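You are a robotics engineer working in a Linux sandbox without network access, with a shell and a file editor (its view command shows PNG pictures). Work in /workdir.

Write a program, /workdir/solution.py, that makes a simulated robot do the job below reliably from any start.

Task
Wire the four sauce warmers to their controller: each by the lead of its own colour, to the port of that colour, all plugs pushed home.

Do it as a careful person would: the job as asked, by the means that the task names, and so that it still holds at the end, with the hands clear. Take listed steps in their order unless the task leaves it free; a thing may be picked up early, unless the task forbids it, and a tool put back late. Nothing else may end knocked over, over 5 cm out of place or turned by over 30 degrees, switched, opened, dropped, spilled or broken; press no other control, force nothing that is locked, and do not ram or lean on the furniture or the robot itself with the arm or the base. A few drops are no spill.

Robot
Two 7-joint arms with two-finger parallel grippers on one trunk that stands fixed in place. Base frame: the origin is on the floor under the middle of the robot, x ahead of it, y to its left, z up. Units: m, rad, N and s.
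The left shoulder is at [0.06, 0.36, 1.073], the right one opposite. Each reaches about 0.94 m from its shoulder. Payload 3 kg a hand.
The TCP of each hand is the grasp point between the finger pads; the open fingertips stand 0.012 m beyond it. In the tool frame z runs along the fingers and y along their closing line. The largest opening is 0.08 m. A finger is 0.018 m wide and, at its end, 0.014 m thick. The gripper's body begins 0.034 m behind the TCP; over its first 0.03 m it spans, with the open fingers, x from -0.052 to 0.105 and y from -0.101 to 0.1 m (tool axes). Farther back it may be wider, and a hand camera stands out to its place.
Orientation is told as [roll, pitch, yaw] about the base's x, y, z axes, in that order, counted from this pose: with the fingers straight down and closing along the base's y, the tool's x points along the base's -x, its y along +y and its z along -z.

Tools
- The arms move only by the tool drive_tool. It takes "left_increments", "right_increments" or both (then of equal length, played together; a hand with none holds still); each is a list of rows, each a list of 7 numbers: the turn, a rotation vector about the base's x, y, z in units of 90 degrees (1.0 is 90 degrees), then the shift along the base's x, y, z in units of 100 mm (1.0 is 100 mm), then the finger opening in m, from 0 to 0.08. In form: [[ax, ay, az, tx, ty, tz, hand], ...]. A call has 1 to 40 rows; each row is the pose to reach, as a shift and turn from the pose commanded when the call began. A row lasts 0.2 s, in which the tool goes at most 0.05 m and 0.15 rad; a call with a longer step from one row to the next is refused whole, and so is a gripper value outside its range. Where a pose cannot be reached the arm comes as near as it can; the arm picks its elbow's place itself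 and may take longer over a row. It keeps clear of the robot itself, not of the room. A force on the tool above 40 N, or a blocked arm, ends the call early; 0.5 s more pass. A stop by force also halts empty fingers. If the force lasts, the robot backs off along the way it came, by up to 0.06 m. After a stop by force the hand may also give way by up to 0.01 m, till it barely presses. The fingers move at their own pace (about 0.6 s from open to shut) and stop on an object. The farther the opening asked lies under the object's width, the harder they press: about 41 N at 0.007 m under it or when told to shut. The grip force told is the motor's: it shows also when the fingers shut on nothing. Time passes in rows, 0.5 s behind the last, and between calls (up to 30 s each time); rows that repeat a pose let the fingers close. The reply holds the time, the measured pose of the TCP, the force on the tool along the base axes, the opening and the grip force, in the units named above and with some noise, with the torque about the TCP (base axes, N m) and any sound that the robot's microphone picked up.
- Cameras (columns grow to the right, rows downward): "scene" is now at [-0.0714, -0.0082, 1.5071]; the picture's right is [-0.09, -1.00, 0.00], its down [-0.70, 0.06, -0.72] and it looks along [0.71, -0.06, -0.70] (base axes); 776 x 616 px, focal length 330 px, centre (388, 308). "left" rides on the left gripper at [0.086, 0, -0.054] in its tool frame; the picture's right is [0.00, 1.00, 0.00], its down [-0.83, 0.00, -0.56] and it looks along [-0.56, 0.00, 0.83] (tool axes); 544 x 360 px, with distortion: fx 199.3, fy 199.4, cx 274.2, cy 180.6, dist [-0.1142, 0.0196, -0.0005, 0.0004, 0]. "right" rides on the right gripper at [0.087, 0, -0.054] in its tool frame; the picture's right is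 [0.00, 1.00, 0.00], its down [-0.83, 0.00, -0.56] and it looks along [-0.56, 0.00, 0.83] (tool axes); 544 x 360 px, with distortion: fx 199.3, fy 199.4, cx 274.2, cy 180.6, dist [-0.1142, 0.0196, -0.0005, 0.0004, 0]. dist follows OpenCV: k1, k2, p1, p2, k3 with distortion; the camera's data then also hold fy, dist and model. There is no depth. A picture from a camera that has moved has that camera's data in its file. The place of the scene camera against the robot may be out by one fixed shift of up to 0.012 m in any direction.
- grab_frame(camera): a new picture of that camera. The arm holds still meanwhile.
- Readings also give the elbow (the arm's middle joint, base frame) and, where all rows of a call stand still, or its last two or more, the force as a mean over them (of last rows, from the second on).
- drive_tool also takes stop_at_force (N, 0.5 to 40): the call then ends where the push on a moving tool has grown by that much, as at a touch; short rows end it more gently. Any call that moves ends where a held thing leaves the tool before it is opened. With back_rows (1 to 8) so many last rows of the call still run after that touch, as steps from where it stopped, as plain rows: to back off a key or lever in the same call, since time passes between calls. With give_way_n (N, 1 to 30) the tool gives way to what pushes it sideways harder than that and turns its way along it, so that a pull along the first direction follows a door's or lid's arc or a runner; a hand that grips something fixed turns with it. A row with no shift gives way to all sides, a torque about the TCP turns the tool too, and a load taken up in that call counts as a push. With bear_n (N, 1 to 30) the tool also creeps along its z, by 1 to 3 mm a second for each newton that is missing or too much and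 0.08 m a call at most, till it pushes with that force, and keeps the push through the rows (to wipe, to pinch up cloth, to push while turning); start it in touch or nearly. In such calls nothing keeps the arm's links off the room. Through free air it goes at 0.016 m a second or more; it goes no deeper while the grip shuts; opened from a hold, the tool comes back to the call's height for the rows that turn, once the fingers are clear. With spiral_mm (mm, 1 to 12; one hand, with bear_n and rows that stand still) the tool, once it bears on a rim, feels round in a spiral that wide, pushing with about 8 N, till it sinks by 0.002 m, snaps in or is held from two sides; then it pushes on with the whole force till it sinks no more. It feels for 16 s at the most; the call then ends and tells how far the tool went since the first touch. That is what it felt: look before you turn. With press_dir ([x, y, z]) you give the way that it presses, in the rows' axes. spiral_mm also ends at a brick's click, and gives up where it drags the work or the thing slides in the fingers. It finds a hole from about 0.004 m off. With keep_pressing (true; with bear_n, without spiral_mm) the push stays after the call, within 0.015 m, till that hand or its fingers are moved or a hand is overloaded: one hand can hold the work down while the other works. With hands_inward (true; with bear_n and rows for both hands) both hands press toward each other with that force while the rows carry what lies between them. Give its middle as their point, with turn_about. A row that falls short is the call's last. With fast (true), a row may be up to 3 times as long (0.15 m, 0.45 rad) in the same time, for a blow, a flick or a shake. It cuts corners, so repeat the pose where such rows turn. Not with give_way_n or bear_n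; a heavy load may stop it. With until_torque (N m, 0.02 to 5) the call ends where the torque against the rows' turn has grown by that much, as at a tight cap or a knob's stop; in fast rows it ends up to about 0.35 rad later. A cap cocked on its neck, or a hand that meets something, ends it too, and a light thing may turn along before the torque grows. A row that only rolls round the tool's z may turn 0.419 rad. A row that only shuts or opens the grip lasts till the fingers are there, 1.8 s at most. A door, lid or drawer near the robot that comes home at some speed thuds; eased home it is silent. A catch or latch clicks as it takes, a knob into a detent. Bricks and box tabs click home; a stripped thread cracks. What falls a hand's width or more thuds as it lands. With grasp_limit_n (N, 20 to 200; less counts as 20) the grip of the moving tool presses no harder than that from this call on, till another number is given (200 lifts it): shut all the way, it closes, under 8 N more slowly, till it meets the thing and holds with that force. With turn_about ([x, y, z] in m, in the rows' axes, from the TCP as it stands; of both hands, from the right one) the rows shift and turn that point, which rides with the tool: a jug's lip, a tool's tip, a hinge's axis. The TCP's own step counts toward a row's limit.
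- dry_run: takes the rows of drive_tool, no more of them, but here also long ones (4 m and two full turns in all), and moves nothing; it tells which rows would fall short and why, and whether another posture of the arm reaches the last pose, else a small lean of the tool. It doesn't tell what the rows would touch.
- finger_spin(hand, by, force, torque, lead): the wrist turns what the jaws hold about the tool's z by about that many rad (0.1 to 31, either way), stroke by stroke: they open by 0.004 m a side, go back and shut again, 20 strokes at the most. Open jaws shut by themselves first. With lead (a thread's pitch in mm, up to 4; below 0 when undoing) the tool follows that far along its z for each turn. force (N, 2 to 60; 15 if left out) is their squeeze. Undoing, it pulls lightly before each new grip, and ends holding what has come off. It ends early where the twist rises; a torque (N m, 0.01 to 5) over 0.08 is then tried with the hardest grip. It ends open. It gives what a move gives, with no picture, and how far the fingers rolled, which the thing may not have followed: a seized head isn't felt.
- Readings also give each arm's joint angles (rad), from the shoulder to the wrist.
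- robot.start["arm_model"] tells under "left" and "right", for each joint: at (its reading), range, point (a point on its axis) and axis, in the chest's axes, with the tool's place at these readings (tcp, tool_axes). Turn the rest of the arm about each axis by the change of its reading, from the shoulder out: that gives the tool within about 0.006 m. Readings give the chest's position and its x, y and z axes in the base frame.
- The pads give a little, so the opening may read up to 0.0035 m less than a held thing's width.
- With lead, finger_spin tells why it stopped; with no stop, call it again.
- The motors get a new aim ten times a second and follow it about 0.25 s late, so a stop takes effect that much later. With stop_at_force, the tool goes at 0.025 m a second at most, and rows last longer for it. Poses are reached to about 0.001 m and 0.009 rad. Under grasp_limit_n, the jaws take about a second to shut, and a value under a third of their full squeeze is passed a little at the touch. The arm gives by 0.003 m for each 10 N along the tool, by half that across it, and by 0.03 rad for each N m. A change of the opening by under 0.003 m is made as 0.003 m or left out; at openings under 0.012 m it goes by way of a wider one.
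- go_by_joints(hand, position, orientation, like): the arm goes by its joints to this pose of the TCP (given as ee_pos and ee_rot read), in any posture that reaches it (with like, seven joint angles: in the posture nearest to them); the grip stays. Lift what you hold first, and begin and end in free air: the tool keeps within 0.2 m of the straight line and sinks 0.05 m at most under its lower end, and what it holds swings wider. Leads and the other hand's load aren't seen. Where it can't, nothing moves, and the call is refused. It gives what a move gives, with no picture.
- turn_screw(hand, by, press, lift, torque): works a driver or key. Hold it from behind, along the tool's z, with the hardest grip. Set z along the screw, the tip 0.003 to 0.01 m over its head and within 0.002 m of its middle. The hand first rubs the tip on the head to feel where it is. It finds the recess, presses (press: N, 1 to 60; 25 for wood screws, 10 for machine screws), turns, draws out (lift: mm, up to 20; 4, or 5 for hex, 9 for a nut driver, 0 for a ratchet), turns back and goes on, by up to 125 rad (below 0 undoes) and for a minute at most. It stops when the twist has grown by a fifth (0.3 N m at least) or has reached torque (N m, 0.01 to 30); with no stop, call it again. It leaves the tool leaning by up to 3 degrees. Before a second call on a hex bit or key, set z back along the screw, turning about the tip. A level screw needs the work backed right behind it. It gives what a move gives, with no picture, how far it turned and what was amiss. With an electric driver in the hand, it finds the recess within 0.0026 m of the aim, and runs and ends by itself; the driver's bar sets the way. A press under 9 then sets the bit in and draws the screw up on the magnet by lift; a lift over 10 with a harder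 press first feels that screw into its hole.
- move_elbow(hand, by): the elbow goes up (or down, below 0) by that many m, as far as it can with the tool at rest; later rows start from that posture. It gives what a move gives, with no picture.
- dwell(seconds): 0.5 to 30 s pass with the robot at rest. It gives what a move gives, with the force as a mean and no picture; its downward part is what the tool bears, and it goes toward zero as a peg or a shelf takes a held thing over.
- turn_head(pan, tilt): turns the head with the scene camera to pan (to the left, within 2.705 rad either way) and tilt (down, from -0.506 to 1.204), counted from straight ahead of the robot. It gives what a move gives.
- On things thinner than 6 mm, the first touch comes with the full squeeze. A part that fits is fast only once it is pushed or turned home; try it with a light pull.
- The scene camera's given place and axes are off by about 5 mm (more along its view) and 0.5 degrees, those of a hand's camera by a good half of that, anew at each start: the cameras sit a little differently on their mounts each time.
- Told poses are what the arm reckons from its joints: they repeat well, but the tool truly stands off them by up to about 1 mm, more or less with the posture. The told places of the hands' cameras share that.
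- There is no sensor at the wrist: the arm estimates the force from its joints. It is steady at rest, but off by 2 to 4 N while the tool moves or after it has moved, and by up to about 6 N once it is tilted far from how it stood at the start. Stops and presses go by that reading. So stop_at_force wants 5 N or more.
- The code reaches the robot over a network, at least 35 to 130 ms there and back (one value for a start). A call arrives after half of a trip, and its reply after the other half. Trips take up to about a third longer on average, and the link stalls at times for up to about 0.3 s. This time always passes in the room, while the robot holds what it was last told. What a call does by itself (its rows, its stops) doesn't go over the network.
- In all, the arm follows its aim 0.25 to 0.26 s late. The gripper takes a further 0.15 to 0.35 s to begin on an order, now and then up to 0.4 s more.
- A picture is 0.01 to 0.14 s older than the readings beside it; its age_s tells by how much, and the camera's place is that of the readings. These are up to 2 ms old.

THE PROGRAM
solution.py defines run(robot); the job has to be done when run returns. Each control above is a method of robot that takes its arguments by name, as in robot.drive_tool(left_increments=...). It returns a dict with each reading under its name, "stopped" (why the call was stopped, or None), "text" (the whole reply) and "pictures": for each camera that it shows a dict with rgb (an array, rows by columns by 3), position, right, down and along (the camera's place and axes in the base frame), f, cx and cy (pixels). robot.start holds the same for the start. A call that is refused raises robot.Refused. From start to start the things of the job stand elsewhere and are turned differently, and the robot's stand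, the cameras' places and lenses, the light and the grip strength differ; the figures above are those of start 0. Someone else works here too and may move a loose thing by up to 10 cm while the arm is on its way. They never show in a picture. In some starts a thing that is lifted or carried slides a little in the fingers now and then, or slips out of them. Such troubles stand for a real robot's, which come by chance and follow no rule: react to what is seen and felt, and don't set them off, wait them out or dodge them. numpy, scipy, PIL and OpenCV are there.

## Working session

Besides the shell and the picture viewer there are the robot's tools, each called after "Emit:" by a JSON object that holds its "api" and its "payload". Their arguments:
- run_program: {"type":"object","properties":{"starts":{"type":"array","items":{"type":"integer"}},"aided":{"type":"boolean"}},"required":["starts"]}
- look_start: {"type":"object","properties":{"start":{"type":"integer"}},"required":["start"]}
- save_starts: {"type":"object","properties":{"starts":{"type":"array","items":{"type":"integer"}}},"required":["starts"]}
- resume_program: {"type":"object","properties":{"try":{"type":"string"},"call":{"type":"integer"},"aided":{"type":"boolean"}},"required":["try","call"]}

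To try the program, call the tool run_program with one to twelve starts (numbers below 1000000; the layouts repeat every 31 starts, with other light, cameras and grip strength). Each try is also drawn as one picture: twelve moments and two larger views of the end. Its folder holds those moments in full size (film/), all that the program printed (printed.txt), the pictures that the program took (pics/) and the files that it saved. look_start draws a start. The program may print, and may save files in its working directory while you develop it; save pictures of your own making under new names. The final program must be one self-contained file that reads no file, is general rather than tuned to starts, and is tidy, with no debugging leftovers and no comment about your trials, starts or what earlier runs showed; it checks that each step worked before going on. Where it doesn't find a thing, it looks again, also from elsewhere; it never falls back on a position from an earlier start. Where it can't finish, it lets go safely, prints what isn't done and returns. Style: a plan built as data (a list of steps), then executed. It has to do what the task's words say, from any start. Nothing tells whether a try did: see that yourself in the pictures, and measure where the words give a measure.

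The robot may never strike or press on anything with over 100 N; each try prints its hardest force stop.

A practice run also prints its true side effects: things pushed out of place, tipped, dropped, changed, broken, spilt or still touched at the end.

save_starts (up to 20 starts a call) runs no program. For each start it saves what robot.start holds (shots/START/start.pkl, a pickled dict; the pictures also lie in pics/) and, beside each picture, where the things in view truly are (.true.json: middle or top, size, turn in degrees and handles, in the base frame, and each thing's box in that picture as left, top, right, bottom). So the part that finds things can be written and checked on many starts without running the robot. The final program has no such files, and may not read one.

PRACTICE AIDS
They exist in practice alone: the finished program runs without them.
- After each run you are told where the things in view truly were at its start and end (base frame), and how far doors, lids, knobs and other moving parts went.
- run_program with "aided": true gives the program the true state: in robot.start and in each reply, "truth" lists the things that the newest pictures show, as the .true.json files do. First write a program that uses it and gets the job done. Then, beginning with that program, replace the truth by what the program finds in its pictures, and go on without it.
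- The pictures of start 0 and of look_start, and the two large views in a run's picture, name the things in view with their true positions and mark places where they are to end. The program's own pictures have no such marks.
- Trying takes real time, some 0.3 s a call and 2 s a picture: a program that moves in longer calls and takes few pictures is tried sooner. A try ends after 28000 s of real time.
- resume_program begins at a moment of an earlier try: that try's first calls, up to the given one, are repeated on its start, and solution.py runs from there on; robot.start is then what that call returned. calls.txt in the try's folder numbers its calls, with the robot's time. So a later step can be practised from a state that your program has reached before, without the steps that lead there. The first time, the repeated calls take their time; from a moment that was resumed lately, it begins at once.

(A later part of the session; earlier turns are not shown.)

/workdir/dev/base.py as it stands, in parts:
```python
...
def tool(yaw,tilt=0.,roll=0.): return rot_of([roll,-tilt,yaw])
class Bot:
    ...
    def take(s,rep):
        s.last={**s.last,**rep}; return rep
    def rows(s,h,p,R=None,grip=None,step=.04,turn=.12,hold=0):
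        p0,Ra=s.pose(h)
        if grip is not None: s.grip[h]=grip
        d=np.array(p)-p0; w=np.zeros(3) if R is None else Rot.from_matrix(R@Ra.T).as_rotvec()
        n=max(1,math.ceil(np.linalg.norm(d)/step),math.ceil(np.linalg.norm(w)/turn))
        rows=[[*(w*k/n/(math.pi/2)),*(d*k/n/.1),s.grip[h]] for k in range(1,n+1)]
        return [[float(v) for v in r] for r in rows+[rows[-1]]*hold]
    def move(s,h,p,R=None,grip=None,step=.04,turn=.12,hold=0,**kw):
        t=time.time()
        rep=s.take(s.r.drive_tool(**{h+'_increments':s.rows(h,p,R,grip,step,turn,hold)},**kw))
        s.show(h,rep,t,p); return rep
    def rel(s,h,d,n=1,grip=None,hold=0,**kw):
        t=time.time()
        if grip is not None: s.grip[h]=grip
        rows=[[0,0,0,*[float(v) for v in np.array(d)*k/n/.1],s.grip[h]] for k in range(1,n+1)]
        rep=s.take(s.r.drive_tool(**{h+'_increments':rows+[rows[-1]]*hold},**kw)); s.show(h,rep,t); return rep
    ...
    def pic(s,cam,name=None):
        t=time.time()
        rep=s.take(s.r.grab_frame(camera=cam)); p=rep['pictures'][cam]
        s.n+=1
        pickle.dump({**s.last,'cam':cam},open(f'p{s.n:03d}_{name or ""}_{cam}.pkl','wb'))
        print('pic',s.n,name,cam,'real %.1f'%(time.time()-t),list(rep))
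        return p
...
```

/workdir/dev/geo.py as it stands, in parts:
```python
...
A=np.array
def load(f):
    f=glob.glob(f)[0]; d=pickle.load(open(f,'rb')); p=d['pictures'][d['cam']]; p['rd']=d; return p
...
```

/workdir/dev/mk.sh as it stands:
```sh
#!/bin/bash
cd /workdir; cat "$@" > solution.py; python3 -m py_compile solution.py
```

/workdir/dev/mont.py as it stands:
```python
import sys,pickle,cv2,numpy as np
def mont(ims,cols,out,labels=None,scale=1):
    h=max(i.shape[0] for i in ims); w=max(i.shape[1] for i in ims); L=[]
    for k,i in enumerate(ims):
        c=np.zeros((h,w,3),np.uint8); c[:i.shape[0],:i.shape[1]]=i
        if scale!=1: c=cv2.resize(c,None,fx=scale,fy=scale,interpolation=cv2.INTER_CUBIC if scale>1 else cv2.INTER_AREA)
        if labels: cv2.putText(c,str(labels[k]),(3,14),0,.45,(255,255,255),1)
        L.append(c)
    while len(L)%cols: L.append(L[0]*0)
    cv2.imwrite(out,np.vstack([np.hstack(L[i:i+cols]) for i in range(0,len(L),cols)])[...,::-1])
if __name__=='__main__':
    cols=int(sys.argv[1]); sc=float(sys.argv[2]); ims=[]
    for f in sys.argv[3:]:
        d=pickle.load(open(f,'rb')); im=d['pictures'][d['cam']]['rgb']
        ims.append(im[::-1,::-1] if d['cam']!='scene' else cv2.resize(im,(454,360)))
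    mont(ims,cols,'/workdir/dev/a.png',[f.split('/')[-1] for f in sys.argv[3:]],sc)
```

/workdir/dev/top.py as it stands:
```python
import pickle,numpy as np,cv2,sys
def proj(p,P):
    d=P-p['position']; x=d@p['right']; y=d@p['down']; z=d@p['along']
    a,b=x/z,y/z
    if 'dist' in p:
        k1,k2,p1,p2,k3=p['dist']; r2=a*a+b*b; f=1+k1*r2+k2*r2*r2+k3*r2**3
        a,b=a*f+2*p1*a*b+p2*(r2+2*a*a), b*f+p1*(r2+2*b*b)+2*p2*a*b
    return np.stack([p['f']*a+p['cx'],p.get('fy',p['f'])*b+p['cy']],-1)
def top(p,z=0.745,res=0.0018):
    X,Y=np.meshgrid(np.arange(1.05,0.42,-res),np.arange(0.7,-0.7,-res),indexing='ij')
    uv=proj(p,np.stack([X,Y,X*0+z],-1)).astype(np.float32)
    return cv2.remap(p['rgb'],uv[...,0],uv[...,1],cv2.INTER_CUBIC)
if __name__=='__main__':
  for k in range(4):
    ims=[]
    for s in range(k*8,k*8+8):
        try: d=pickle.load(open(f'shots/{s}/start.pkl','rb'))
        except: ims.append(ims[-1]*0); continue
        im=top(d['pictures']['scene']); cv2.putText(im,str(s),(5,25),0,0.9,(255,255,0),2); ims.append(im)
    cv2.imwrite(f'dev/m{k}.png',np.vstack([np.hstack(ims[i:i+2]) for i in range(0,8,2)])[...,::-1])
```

Emit:
{"api": "resume_program", "payload": {"try": "006_start2", "call": 19, "aided": true}}

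```text
start 2: the program ran to its end; ended at 43 s after 26 calls; force stops 0; side effects: sw green lead a is still touched; picture: runs/007_start2/film.png
truly, at the start (base frame, m): red lead middle [0.58, -0.286, 0.742]; red plug middle [0.555, -0.137, 0.746], turned -74.0 degrees; red plug middle [0.599, -0.137, 0.746], turned 5.0 degrees; yellow lead middle [0.504, 0.263, 0.739]; yellow plug middle [0.545, 0.118, 0.746], turned -135.0 degrees; yellow plug middle [0.585, 0.136, 0.746], turned -154.0 degrees; green lead middle [0.692, -0.2, 0.742]; green plug middle [0.648, -0.056, 0.746], turned -147.0 degrees; green plug middle [0.692, -0.049, 0.746], turned 8.0 degrees; blue lead middle [0.617, 0.224, 0.742]; blue plug middle [0.67, 0.083, 0.746], turned -139.0 degrees; blue plug middle [0.709, 0.104, 0.746], turned 0.0 degrees; gravy warmer middle [0.764, 0.326, 0.808], turned -90.0 degrees; curry warmer middle [0.817, 0.183, 0.808], turned -91.0 degrees; pesto warmer middle [0.831, -0.195, 0.808], turned -90.0 degrees; cream warmer middle [0.864, -0.344, 0.808], turned -99.0 degrees
truly, at the end (base frame, m): red lead middle [0.58, -0.286, 0.742]; red plug middle [0.555, -0.137, 0.746], turned -74.0 degrees; red plug middle [0.599, -0.137, 0.746], turned 5.0 degrees; yellow lead middle [0.504, 0.263, 0.739]; yellow plug middle [0.545, 0.118, 0.746], turned -135.0 degrees; yellow plug middle [0.585, 0.136, 0.746], turned -154.0 degrees; green lead middle [0.69, -0.227, 0.747]; green plug middle [0.76, -0.195, 0.774], turned -138.0 degrees; green plug middle [0.692, -0.05, 0.746], turned 87.0 degrees; blue lead middle [0.617, 0.224, 0.742]; blue plug middle [0.67, 0.083, 0.746], turned -139.0 degrees; pesto warmer middle [0.839, -0.195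, 0.808], turned -90.0 degrees; cream warmer middle [0.864, -0.344, 0.808], turned -99.0 degrees; warmer controller middle [0.83, 0.003, 0.771], turned -92.0 degrees; curry warmer middle [0.817, 0.183, 0.808], turned -91.0 degrees; gravy warmer middle [0.764, 0.326, 0.808], turned -90.0 degrees
 [] []
[32.4 real 1.7] right [0.7463, -0.1952, 0.7831] [-0.004, -0.289, 0.0] F [-15.2, -1.5, 0.9] T [-0.12, 0.17, -0.08] op 0.012 45.9  None [] []
pic 3 push right real 0.5 ['stopped', 'text', 'taken', 'truth', 'pictures']
    [('green plug', [0.747, -0.195, 0.775], -162.0, 89), ('green plug', [0.692, -0.05, 0.746], 88.0, 90), ('pesto warmer', [0.831, -0.196, 0.808], -90.0, 0)]
[33.7 real 1.6] right [0.7471, -0.1951, 0.7834] [-0.004, -0.286, 0.0] F [-19.2, -2.3, 2.0] T [-0.13, 0.12, -0.1] op 0.012 45.4  None [] []
[34.9 real 1.6] right [0.7495, -0.1951, 0.7834] [-0.003, -0.288, 0.002] F [-15.9, -0.5, 0.7] T [-0.15, 0.13, -0.07] op 0.012 44.8  None [] []
[36.0 real 1.9] right [0.7513, -0.195, 0.7832] [-0.003, -0.288, 0.0] F [-16.4, 0.1, 1.1] T [-0.21, 0.12, -0.11] op 0.012 44.8  None ['heard: snap'] []
pic 4 push right real 0.5 ['stopped', 'text', 'taken', 'truth', 'pictures']
    [('green plug', [0.752, -0.195, 0.774], -163.0, 89), ('green plug', [0.692, -0.05, 0.746], 86.0, 90), ('pesto warmer', [0.832, -0.196, 0.808], -90.0, 0)]
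[37.3 real 1.9] right [0.7525, -0.195, 0.7831] [-0.004, -0.29, -0.002] F [-19.8, 0.1, 1.7] T [-0.26, 0.07, -0.2] op 0.012 45.1  None [] []
[38.4 real 2.4] right [0.7555, -0.1949, 0.783] [-0.004, -0.29, -0.002] F [-17.0, -0.9, 0.9] T [-0.25, 0.06, -0.17] op 0.012 44.8  None [] []
[39.6 real 2.0] right [0.759, -0.1948, 0.7828] [-0.004, -0.292, 0.0] F [-12.0, 0.3, -0.4] T [-0.27, -0.05, -0.08] op 0.012 45.2  None [] []
pic 5 push right real 0.5 ['stopped', 'text', 'taken', 'truth', 'pictures']
    [('green plug', [0.76, -0.195, 0.774], -151.0, 89), ('green plug', [0.692, -0.05, 0.746], 87.0, 90), ('pesto warmer', [0.839, -0.195, 0.808], -90.0, 0)]
pic 6 side left real 0.8 ['stopped', 'text', 'taken', 'truth', 'pictures']
[40.9 real 1.3] right [0.759, -0.1948, 0.7827] [-0.003, -0.293, 0.0] F [-6.4, 0.3, -1.6] T [-0.27, -0.04, -0.06] op 0.012 45.0  None [] []
[42.1 real 1.5] right [0.759, -0.1948, 0.7827] [-0.002, -0.294, 0.0] F [-1.4, 0.8, -4.8] T [-0.28, -0.02, -0.05] op 0.012 45.1  None [] []
[43.2 real 1.6] right [0.7587, -0.1952, 0.7827] [-0.002, -0.299, 0.0] F [4.1, 2.1, -6.7] T [-0.26, -0.02, -0.01] op 0.012 44.7  None [] []
pic 7 pull right real 0.5 ['stopped', 'text', 'taken', 'truth', 'pictures']
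    [('green plug', [0.76, -0.195, 0.774], -138.0, 90), ('green plug', [0.692, -0.05, 0.746], 87.0, 90), ('pesto warmer', [0.839, -0.195, 0.808], -90.0, 0)]
pic 8 side left real 0.5 ['stopped', 'text', 'taken', 'truth', 'pictures']
```

```bash
cd /workdir; head -14 runs/007_start2/printed.txt; python3 dev/mont.py 2 1.3 runs/007_start2/p00[2578]*.pkl
```

```text
[22.9 real 1.9] right [0.735, -0.1951, 0.7849] [-0.002, -0.301, 0.0] F [-0.7, 0.5, 0.7] T [-0.18, 0.08, -0.02] op 0.012 44.9  None [] []
[24.1 real 1.8] right [0.737, -0.1954, 0.7849] [-0.002, -0.301, 0.0] F [-0.6, 0.8, 0.4] T [-0.26, 0.11, -0.01] op 0.012 44.8  None [] []
[25.2 real 1.5] right [0.7387, -0.1952, 0.7847] [-0.002, -0.301, 0.0] F [-1.0, 0.6, 0.5] T [-0.28, 0.01, -0.03] op 0.012 44.8  None [] []
pic 1 push right real 0.6 ['stopped', 'text', 'taken', 'truth', 'pictures']
    [('green plug', [0.74, -0.195, 0.776], -61.0, 90), ('green plug', [0.692, -0.049, 0.746], 86.0, 90), ('pesto warmer', [0.831, -0.195, 0.808], -90.0, 0)]
[26.5 real 1.6] right [0.7407, -0.1957, 0.7848] [-0.002, -0.301, 0.0] F [-0.7, 0.7, 0.5] T [-0.23, -0.03, 0.0] op 0.012 44.7  None [] []
[27.7 real 1.6] right [0.7421, -0.1953, 0.7845] [-0.002, -0.299, 0.0] F [-2.7, 0.9, -0.4] T [-0.18, 0.03, 0.04] op 0.012 45.2  None [] []
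[28.9 real 1.6] right [0.7432, -0.1953, 0.7832] [-0.002, -0.295, 0.0] F [-3.9, 0.9, -1.8] T [-0.16, 0.14, 0.05] op 0.012 44.8  None [] []
pic 2 push right real 0.6 ['stopped', 'text', 'taken', 'truth', 'pictures']
    [('green plug', [0.744, -0.195, 0.774], -159.0, 89), ('green plug', [0.692, -0.049, 0.746], 85.0, 90), ('pesto warmer', [0.831, -0.196, 0.808], -90.0, 0)]
[30.1 real 1.6] right [0.7442, -0.1953, 0.7831] [-0.004, -0.291, 0.0] F [-7.4, 0.7, -1.2] T [-0.15, 0.22, 0.0] op 0.012 45.4  None [] []
[31.3 real 1.6] right [0.7451, -0.1953, 0.7834] [-0.004, -0.29, 0.0] F [-9.8, 0.5, -0.7] T [-0.14, 0.2, -0.06] op 0.012 44.9  None [] []
[32.4 real 1.7] right [0.7463, -0.1952, 0.7831] [-0.004, -0.289, 0.0] F [-15.2, -1.5, 0.9] T [-0.12, 0.17, -0.08] op 0.012 45.9  None [] []
pic 3 push right real 0.5 ['stopped', 'text', 'taken', 'truth', 'pictures']
```

View /workdir/dev/a.png

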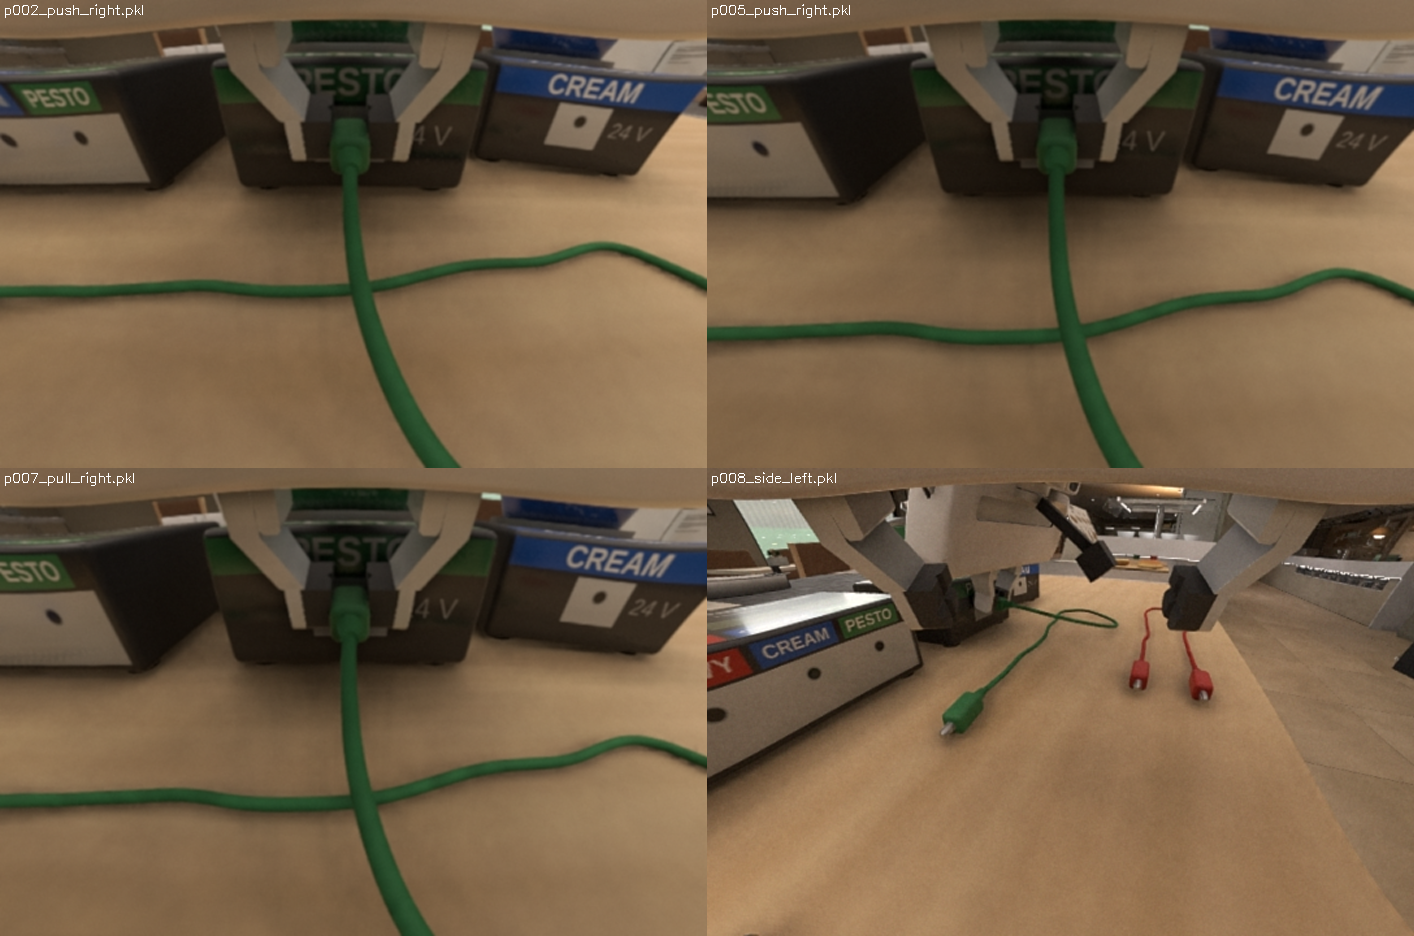

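```bash
cd /workdir; cat > dev/e3.py <<'E'
def tr(b,names=('green plug','pesto warmer')):
    print('   ',[(t['name'],t['centre'],t.get('tilt')) for t in b.last['truth'] if t['name'] in names and t['centre'][1]<-.1])
def run(robot):
    b=Bot(robot); b.grip['right']=0.
    h='right'
    b.rel(h,[.006,0,-.0012],hold=2); b.pic(h,'push'); tr(b)
    for k in range(18):
        r=b.rel(h,[.001,0,0],hold=2)
        if k%3==2: b.pic(h,'push'); tr(b)
        if r['stopped'] or 'snap' in r['text']: break
    b.pic(h,'push'); tr(b)
    for k in range(14):
        r=b.rel(h,[-.0015,0,0],hold=2)
        if k%3==2: b.pic(h,'push'); tr(b)
    b.rel(h,[-.006,0,0],hold=2);b.pic(h,'pull'); tr(b)
E
sed -i "s/        print('pic',s.n.*/        pass/" dev/base.py; dev/mk.sh dev/base.py dev/e3.py
```

```text
(no output)
```

Emit:
{"api": "resume_program", "payload": {"try": "006_start2", "call": 19, "aided": true}}

```text
start 2: the program ran to its end; ended at 60 s after 44 calls; force stops 0; side effects: sw green lead a is still touched; picture: runs/008_start2/film.png
truly, at the start (base frame, m): red lead middle [0.58, -0.286, 0.742]; red plug middle [0.555, -0.137, 0.746], turned -74.0 degrees; red plug middle [0.599, -0.137, 0.746], turned 5.0 degrees; yellow lead middle [0.504, 0.263, 0.739]; yellow plug middle [0.545, 0.118, 0.746], turned -135.0 degrees; yellow plug middle [0.585, 0.136, 0.746], turned -154.0 degrees; green lead middle [0.692, -0.2, 0.742]; green plug middle [0.648, -0.056, 0.746], turned -147.0 degrees; green plug middle [0.692, -0.049, 0.746], turned 8.0 degrees; blue lead middle [0.617, 0.224, 0.742]; blue plug middle [0.67, 0.083, 0.746], turned -139.0 degrees; blue plug middle [0.709, 0.104, 0.746], turned 0.0 degrees; gravy warmer middle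 [0.764, 0.326, 0.808], turned -90.0 degrees; curry warmer middle [0.817, 0.183, 0.808], turned -91.0 degrees; pesto warmer middle [0.831, -0.195, 0.808], turned -90.0 degrees; cream warmer middle [0.864, -0.344, 0.808], turned -99.0 degrees
truly, at the end (base frame, m): red lead middle [0.58, -0.286, 0.742]; red plug middle [0.555, -0.137, 0.746], turned -74.0 degrees; red plug middle [0.599, -0.137, 0.746], turned 5.0 degrees; yellow lead middle [0.504, 0.263, 0.739]; yellow plug middle [0.545, 0.118, 0.746], turned -135.0 degrees; yellow plug middle [0.585, 0.136, 0.746], turned -154.0 degrees; green lead middle [0.683, -0.23, 0.747]; green plug middle [0.732, -0.197, 0.774], turned -67.0 degrees; green plug middle [0.692, -0.05, 0.746], turned 89.0 degrees; blue lead middle [0.617, 0.224, 0.742]; blue plug middle [0.67, 0.083, 0.746], turned -139.0 degrees; blue plug middle [0.709, 0.104, 0.746], turned 0.0 degrees; pesto warmer middle [0.813, -0.196, 0.808], turned -90.0 degrees; cream warmer middle [0.864, -0.344, 0.808], turned -99.0 degrees; warmer controller middle [0.83, 0.003, 0.771], turned -92.0 degrees; curry warmer middle [0.817, 0.183, 0.808], turned -91.0 degrees
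] F [-11.1, 0.1, 0.2] T [-0.09, 0.02, -0.04] op 0.012 44.8  None [] []
[44.5 real 1.3] right [0.7504, -0.1951, 0.7828] [-0.003, -0.295, 0.0] F [-8.0, 0.3, -0.6] T [-0.08, 0.01, -0.03] op 0.012 45.2  None [] []
[45.7 real 1.8] right [0.7504, -0.1951, 0.7827] [-0.002, -0.297, 0.0] F [-1.7, 0.7, -2.4] T [-0.09, -0.01, -0.02] op 0.012 45.2  None [] []
    [('green plug', [0.751, -0.195, 0.774], 90), ('pesto warmer', [0.831, -0.195, 0.808], 0)]
[46.9 real 1.3] right [0.7504, -0.195, 0.7827] [-0.002, -0.299, 0.0] F [1.7, 0.8, -3.3] T [-0.07, -0.01, -0.03] op 0.012 45.2  None [] []
[48.1 real 1.2] right [0.7503, -0.1951, 0.7826] [-0.001, -0.302, 0.0] F [7.9, 1.4, -4.9] T [-0.08, -0.03, -0.02] op 0.012 45.1  None [] []
[49.2 real 1.6] right [0.7495, -0.1953, 0.7826] [-0.001, -0.303, 0.0] F [11.8, 1.9, -5.4] T [-0.07, 0.01, -0.01] op 0.012 45.5  None [] []
    [('green plug', [0.751, -0.195, 0.774], 90), ('pesto warmer', [0.831, -0.196, 0.808], 0)]
[50.5 real 1.8] right [0.7482, -0.1957, 0.7826] [-0.001, -0.303, -0.001] F [11.7, 1.2, -5.1] T [0.03, 0.04, -0.06] op 0.012 44.7  None [] []
[51.7 real 2.1] right [0.7466, -0.1957, 0.7826] [-0.001, -0.303, -0.001] F [11.6, 0.3, -4.5] T [0.1, 0.06, -0.04] op 0.012 44.9  None [] []
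[52.8 real 1.8] right [0.7452, -0.196, 0.7828] [-0.001, -0.303, -0.001] F [10.9, 0.4, -5.3] T [0.13, 0.07, -0.03] op 0.012 45.1  None [] []
    [('green plug', [0.746, -0.196, 0.774], 90), ('pesto warmer', [0.827, -0.196, 0.808], 0)]
[54.1 real 2.1] right [0.7429, -0.1963, 0.7828] [-0.002, -0.302, -0.003] F [8.9, 0.0, -4.6] T [-0.01, 0.1, -0.05] op 0.012 45.1  None [] []
[55.2 real 1.7] right [0.7418, -0.1963, 0.7826] [-0.002, -0.302, -0.003] F [9.8, 0.4, -4.5] T [-0.03, 0.03, -0.05] op 0.012 44.9  None [] []
[56.4 real 1.9] right [0.7399, -0.1964, 0.7827] [-0.002, -0.302, -0.003] F [9.2, 1.1, -3.6] T [-0.11, 0.11, -0.06] op 0.012 45.1  None [] []
    [('green plug', [0.741, -0.196, 0.774], 90), ('pesto warmer', [0.821, -0.196, 0.808], 0)]
[57.7 real 2.0] right [0.7385, -0.1964, 0.7828] [-0.002, -0.302, -0.003] F [9.2, 1.0, -3.5] T [-0.09, 0.1, -0.03] op 0.012 44.8  None [] []
[58.8 real 1.8] right [0.7367, -0.1962, 0.7827] [-0.002, -0.302, -0.003] F [8.7, 1.1, -3.4] T [-0.14, 0.06, -0.04] op 0.012 45.2  None [] []
[60.0 real 2.0] right [0.731, -0.1968, 0.7826] [-0.002, -0.302, -0.003] F [9.6, 2.1, -5.1] T [-0.19, 0.13, -0.01] op 0.012 45.7  None [] []
    [('green plug', [0.732, -0.197, 0.774], 90), ('pesto warmer', [0.813, -0.196, 0.808], 0)]
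```

```bash
cd /workdir; cut -c1-170 runs/008_start2/printed.txt
```

```text
[22.9 real 1.9] right [0.7386, -0.1952, 0.7839] [-0.002, -0.301, 0.0] F [-0.6, 0.5, -0.1] T [-0.19, 0.1, -0.06] op 0.012 44.9  None [] []
    [('green plug', [0.74, -0.195, 0.775], 90), ('pesto warmer', [0.831, -0.195, 0.808], 0)]
[24.2 real 1.4] right [0.7394, -0.1955, 0.7837] [-0.002, -0.301, 0.0] F [-0.4, 0.9, 0.0] T [-0.26, 0.12, -0.07] op 0.012 44.8  None [] []
[25.3 real 1.4] right [0.7404, -0.1953, 0.7836] [-0.002, -0.301, 0.0] F [-1.2, 1.0, -0.2] T [-0.29, 0.01, -0.08] op 0.012 45.2  None [] []
[26.5 real 1.5] right [0.7412, -0.1953, 0.7828] [-0.002, -0.297, 0.0] F [-2.0, 2.1, -1.9] T [-0.19, 0.04, 0.01] op 0.012 44.7  None [] []
    [('green plug', [0.742, -0.195, 0.774], 90), ('pesto warmer', [0.831, -0.195, 0.808], 0)]
[27.8 real 1.5] right [0.7423, -0.1952, 0.7828] [-0.002, -0.297, 0.0] F [-3.4, 1.2, -2.5] T [-0.16, 0.01, 0.0] op 0.012 45.1  None [] []
[28.9 real 1.5] right [0.7427, -0.1952, 0.7828] [-0.002, -0.297, 0.0] F [-4.6, 1.0, -2.1] T [-0.14, 0.0, 0.01] op 0.012 44.8  None [] []
[30.1 real 1.5] right [0.7434, -0.1951, 0.7827] [-0.002, -0.295, 0.0] F [-5.9, 0.9, -1.5] T [-0.09, -0.05, -0.02] op 0.012 45.2  None [] []
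    [('green plug', [0.744, -0.195, 0.774], 90), ('pesto warmer', [0.831, -0.195, 0.808], 0)]
[31.4 real 1.5] right [0.7438, -0.1951, 0.7827] [-0.002, -0.295, 0.0] F [-7.6, 0.7, -1.1] T [-0.09, -0.02, 0.0] op 0.012 45.1  None [] []
[32.5 real 1.5] right [0.7445, -0.1951, 0.7828] [-0.002, -0.293, 0.0] F [-8.5, 0.6, -0.9] T [-0.08, -0.03, 0.01] op 0.012 45.4  None [] []
[33.7 real 1.5] right [0.7448, -0.1951, 0.7828] [-0.002, -0.293, 0.0] F [-9.7, 0.5, -0.5] T [-0.08, -0.02, 0.02] op 0.012 45.0  None [] []
    [('green plug', [0.746, -0.195, 0.774], 90), ('pesto warmer', [0.831, -0.195, 0.808], 0)]
[34.9 real 1.5] right [0.7452, -0.195, 0.7829] [-0.004, -0.291, 0.0] F [-11.9, 0.6, 0.1] T [-0.09, -0.01, -0.02] op 0.012 44.9  None [] []
[36.1 real 1.3] right [0.7454, -0.195, 0.7829] [-0.004, -0.291, 0.0] F [-13.2, 0.5, 0.4] T [-0.09, -0.02, -0.01] op 0.012 45.4  None [] []
[37.3 real 1.6] right [0.7461, -0.1951, 0.7829] [-0.004, -0.29, 0.002] F [-16.1, 0.0, 1.3] T [-0.08, 0.03, -0.02] op 0.012 45.0  None [] []
    [('green plug', [0.747, -0.195, 0.774], 90), ('pesto warmer', [0.831, -0.195, 0.808], 0)]
[38.5 real 1.6] right [0.7466, -0.1951, 0.7829] [-0.004, -0.29, 0.002] F [-18.1, 0.0, 2.3] T [-0.1, 0.03, -0.01] op 0.012 45.1  None [] []
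[39.7 real 1.5] right [0.7467, -0.1951, 0.7829] [-0.004, -0.29, 0.002] F [-19.6, -0.2, 2.6] T [-0.09, 0.02, -0.01] op 0.012 45.0  None [] []
[40.9 real 1.8] right [0.7492, -0.195, 0.7829] [-0.004, -0.29, 0.002] F [-17.0, -0.6, 1.7] T [-0.07, 0.04, -0.02] op 0.012 45.1  None [] []
    [('green plug', [0.75, -0.195, 0.774], 90), ('pesto warmer', [0.831, -0.195, 0.808], 0)]
[42.1 real 1.7] right [0.7504, -0.1951, 0.7828] [-0.004, -0.291, 0.002] F [-16.7, 0.0, 1.7] T [-0.08, 0.04, -0.05] op 0.012 44.8  None ['heard: snap'] []
    [('green plug', [0.751, -0.195, 0.774], 90), ('pesto warmer', [0.831, -0.195, 0.808], 0)]
[43.3 real 1.4] right [0.7504, -0.1951, 0.7828] [-0.003, -0.293, 0.0] F [-11.1, 0.1, 0.2] T [-0.09, 0.02, -0.04] op 0.012 44.8  None [] []
[44.5 real 1.3] right [0.7504, -0.1951, 0.7828] [-0.003, -0.295, 0.0] F [-8.0, 0.3, -0.6] T [-0.08, 0.01, -0.03] op 0.012 45.2  None [] []
[45.7 real 1.8] right [0.7504, -0.1951, 0.7827] [-0.002, -0.297, 0.0] F [-1.7, 0.7, -2.4] T [-0.09, -0.01, -0.02] op 0.012 45.2  None [] []
    [('green plug', [0.751, -0.195, 0.774], 90), ('pesto warmer', [0.831, -0.195, 0.808], 0)]
[46.9 real 1.3] right [0.7504, -0.195, 0.7827] [-0.002, -0.299, 0.0] F [1.7, 0.8, -3.3] T [-0.07, -0.01, -0.03] op 0.012 45.2  None [] []
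[48.1 real 1.2] right [0.7503, -0.1951, 0.7826] [-0.001, -0.302, 0.0] F [7.9, 1.4, -4.9] T [-0.08, -0.03, -0.02] op 0.012 45.1  None [] []
[49.2 real 1.6] right [0.7495, -0.1953, 0.7826] [-0.001, -0.303, 0.0] F [11.8, 1.9, -5.4] T [-0.07, 0.01, -0.01] op 0.012 45.5  None [] []
    [('green plug', [0.751, -0.195, 0.774], 90), ('pesto warmer', [0.831, -0.196, 0.808], 0)]
[50.5 real 1.8] right [0.7482, -0.1957, 0.7826] [-0.001, -0.303, -0.001] F [11.7, 1.2, -5.1] T [0.03, 0.04, -0.06] op 0.012 44.7  None [] []
[51.7 real 2.1] right [0.7466, -0.1957, 0.7826] [-0.001, -0.303, -0.001] F [11.6, 0.3, -4.5] T [0.1, 0.06, -0.04] op 0.012 44.9  None [] []
[52.8 real 1.8] right [0.7452, -0.196, 0.7828] [-0.001, -0.303, -0.001] F [10.9, 0.4, -5.3] T [0.13, 0.07, -0.03] op 0.012 45.1  None [] []
    [('green plug', [0.746, -0.196, 0.774], 90), ('pesto warmer', [0.827, -0.196, 0.808], 0)]
[54.1 real 2.1] right [0.7429, -0.1963, 0.7828] [-0.002, -0.302, -0.003] F [8.9, 0.0, -4.6] T [-0.01, 0.1, -0.05] op 0.012 45.1  None [] []
[55.2 real 1.7] right [0.7418, -0.1963, 0.7826] [-0.002, -0.302, -0.003] F [9.8, 0.4, -4.5] T [-0.03, 0.03, -0.05] op 0.012 44.9  None [] []
[56.4 real 1.9] right [0.7399, -0.1964, 0.7827] [-0.002, -0.302, -0.003] F [9.2, 1.1, -3.6] T [-0.11, 0.11, -0.06] op 0.012 45.1  None [] []
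    [('green plug', [0.741, -0.196, 0.774], 90), ('pesto warmer', [0.821, -0.196, 0.808], 0)]
[57.7 real 2.0] right [0.7385, -0.1964, 0.7828] [-0.002, -0.302, -0.003] F [9.2, 1.0, -3.5] T [-0.09, 0.1, -0.03] op 0.012 44.8  None [] []
[58.8 real 1.8] right [0.7367, -0.1962, 0.7827] [-0.002, -0.302, -0.003] F [8.7, 1.1, -3.4] T [-0.14, 0.06, -0.04] op 0.012 45.2  None [] []
[60.0 real 2.0] right [0.731, -0.1968, 0.7826] [-0.002, -0.302, -0.003] F [9.6, 2.1, -5.1] T [-0.19, 0.13, -0.01] op 0.012 45.7  None [] []
    [('green plug', [0.732, -0.197, 0.774], 90), ('pesto warmer', [0.813, -0.196, 0.808], 0)]
```

```bash
cd /workdir; python3 - <<'E'
import sys,json; sys.path.insert(0,'dev')
from geo import *
import collections
S=collections.defaultdict(list); ims=[]
for s in range(31):
    d=pickle.load(open(f'shots/{s}/start.pkl','rb'))
    for c in ('left','right'):
        p=d['pictures'][c]; im=p['rgb'].astype(float)+3
        T=json.load(open(f'shots/{s}/pics/000_{c}.true.json'))['things']
        g=np.stack(np.meshgrid(np.linspace(.57,.7,10),np.linspace(-.4,.4,30),[.74]),-1).reshape(-1,3)
        uv=proj(p,g).round().astype(int); uv=uv[(uv[:,0]>0)&(uv[:,0]<544)&(uv[:,1]>0)&(uv[:,1]<225)]
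        if len(uv)<20: continue
        t=np.median(im[uv[:,1],uv[:,0]],0); S['table'].append([np.log(t[0]/t[1]),np.log(t[1]/t[2]),t.mean()])
        for th in T:
            if 'plug' in th['name']:
                u,v=proj(p,A(th['centre'])).round().astype(int)
                if not(100<u<440 and 3<v<225): continue
                w=im[v-3:v+4,u-3:u+4].reshape(-1,3); L=np.log(w/t); L-=L.mean(1,keepdims=True); k=np.argsort(-np.linalg.norm(L,axis=1))[:10]
                x=w[k].mean(0); S[th['name']].append([np.log(x[0]/x[1]),np.log(x[1]/x[2]),x.mean()/t.mean()])
        if s<12: ims.append(p['rgb'][::-1,::-1][10:130,130:410])
for k,v in S.items(): print(k,len(v),np.percentile(v,[0,5,50,95,100],axis=0).T.round(2).tolist())
mont(ims,4,'dev/a.png',scale=1.6)
p=load('runs/005_start2/p012*'); cv2.imwrite('dev/b.png',cv2.resize(p['rgb'][225:305,160:390,::-1],None,fx=7,fy=7,interpolation=cv2.INTER_CUBIC)*2//1)
E
```

```text
table 62 [[0.09, 0.12, 0.18, 0.24, 0.25], [0.21, 0.22, 0.28, 0.34, 0.35], [84.33, 99.58, 136.0, 173.58, 182.0]]
yellow plug 86 [[0.22, 0.25, 0.33, 0.4, 0.45], [0.98, 1.07, 1.29, 1.82, 1.97], [0.45, 0.48, 0.69, 0.85, 0.9]]
green plug 114 [[-0.75, -0.65, -0.55, -0.44, -0.35], [0.37, 0.39, 0.47, 0.58, 0.62], [0.31, 0.36, 0.54, 0.6, 0.63]]
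blue plug 109 [[-0.56, -0.49, -0.39, -0.3, -0.26], [-0.63, -0.62, -0.53, -0.46, -0.42], [0.38, 0.42, 0.55, 0.66, 0.7]]
red plug 108 [[0.93, 0.96, 1.08, 1.28, 1.49], [0.05, 0.11, 0.22, 0.42, 0.71], [0.28, 0.34, 0.48, 0.64, 0.66]]
```

View /workdir/dev/a.png

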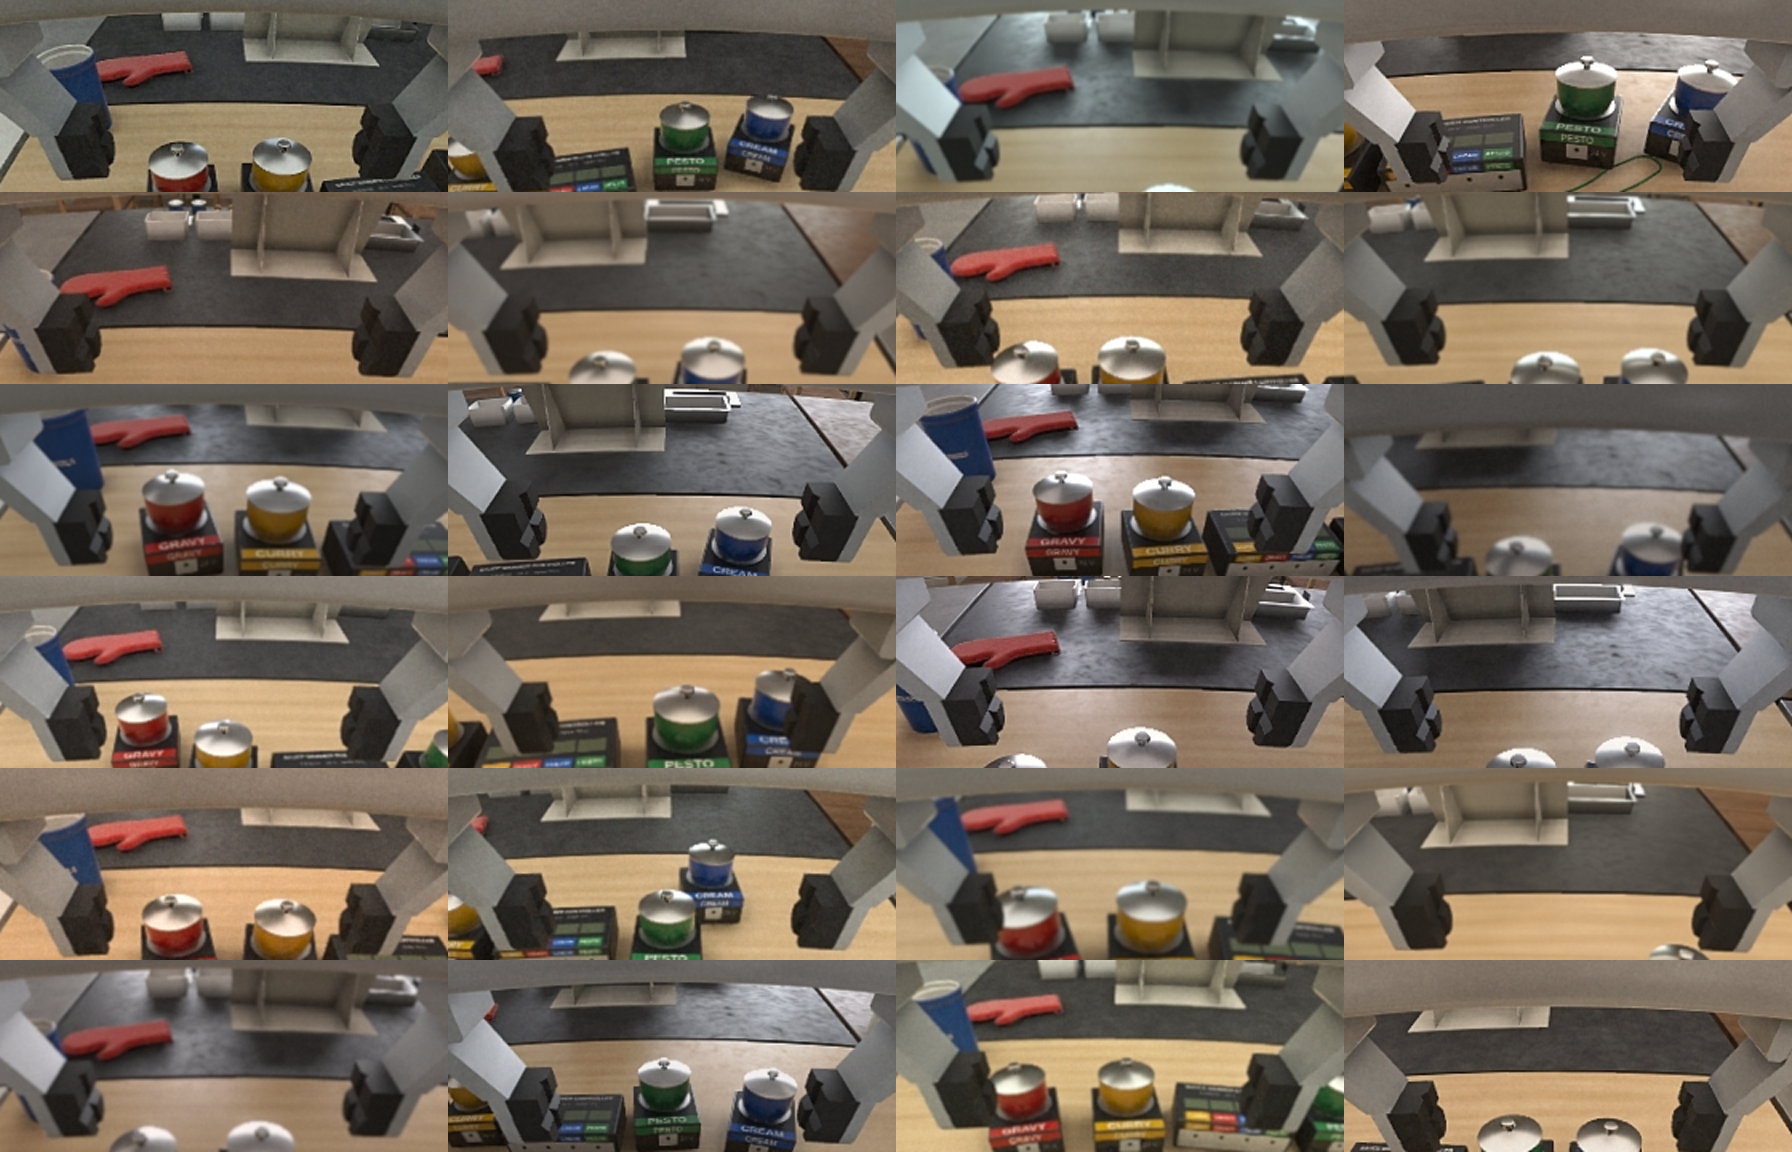

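```bash
cd /workdir; cat > dev/e4.py <<'E'
def both(b,L,Rr,grip=None):
    rl=b.rows('left',*L,grip=grip); rr=b.rows('right',*Rr,grip=grip)
    n=max(len(rl),len(rr))+1; rl+=[rl[-1]]*(n-len(rl)); rr+=[rr[-1]]*(n-len(rr))
    b.take(b.r.drive_tool(left_increments=rl,right_increments=rr))
def run(robot):
    b=Bot(robot)
    both(b,([.60,.2,.98],tool(0)),([.60,-.2,.98],tool(0)))
    b.pic('left','over'); T=list(b.last['truth']); b.pic('right','over'); T+=b.last['truth']
    for g in (.08,.045,.02):
        both(b,([.55,.25,.82],tool(0)),([.55,-.25,.82],tool(0)),g); 
        both(b,([.55,.25,.82],tool(0)),([.55,-.25,.82],tool(0)),g); b.pic('left','cal'); T+=b.last['truth']; b.pic('right','cal'); T+=b.last['truth']
    both(b,([.5,.4,.95],tool(0)),([.5,-.4,.95],tool(0)),.013)
    b.pic('scene','s'); T+=b.last['truth']
    D={t['name']:t for t in T}
    for h,names in (('left',['gravy warmer','curry warmer','warmer controller']),('right',['cream warmer','pesto warmer','warmer controller'])):
        for n in names:
            if n not in D: continue
            t=D[n]; a=math.radians(t['yaw']+90); f=A([math.cos(a),math.sin(a),0]); l=A([-f[1],f[0],0])
            c=A(t['centre'])-f*t['size'][1]/2; c[2]=.782
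            if 'contr' in n: c+=l*.0225*(1 if h=='left' else -1)
            b.move(h,c-f*.09+[0,0,.07],tool(a,.25),grip=.013); b.pic(h,'far_'+n.split()[0])
            b.move(h,c-f*.05+l*.04+[0,0,.01],tool(a,.25)); b.pic(h,'side_'+n.split()[0])
            b.move(h,c-f*.04,tool(a,.25)); b.pic(h,'near_'+n.split()[0])
            b.move(h,c-f*.09+[0,0,.07],tool(a,.25))
        s=1 if h=='left' else -1
        col='yellow' if h=='left' else 'red'
        P=[t for t in T if t['name']==col+' plug']; 
        if P:
            c=A(P[0]['centre']); a=-s*math.pi/2
            b.move(h,[c[0],c[1],.92],tool(a,.0),grip=.024); b.pic(h,'plughigh')
            b.move(h,[c[0],c[1]-s*.03,.83],tool(a,.0),grip=.024); b.pic(h,'plugmid')
            b.move(h,[c[0],c[1],.79],tool(a,.25),grip=.024); b.pic(h,'pluglow')
            b.move(h,[c[0],c[1],.92],tool(a,.0),grip=.024)
        b.move(h,[.5,.4*s,.95],tool(0))
    t=time.time(); r=robot.dry_run(left_increments=[[0,0,0,1,-3,-1,.02],[0,0,1,1,-5.5,-1.9,.02],[0,0,1,3,-6.5,-1.9,.02]]); print(time.time()-t,r)
E
sed -i 's/        s.show(h,rep,t,p); return rep/        (rep["stopped"] or np.linalg.norm(s.pose(h)[0]-p)>.003) and s.show(h,rep,t,p); return rep/' dev/base.py; dev/mk.sh dev/base.py dev/e4.py
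```

```text
(no output)
```

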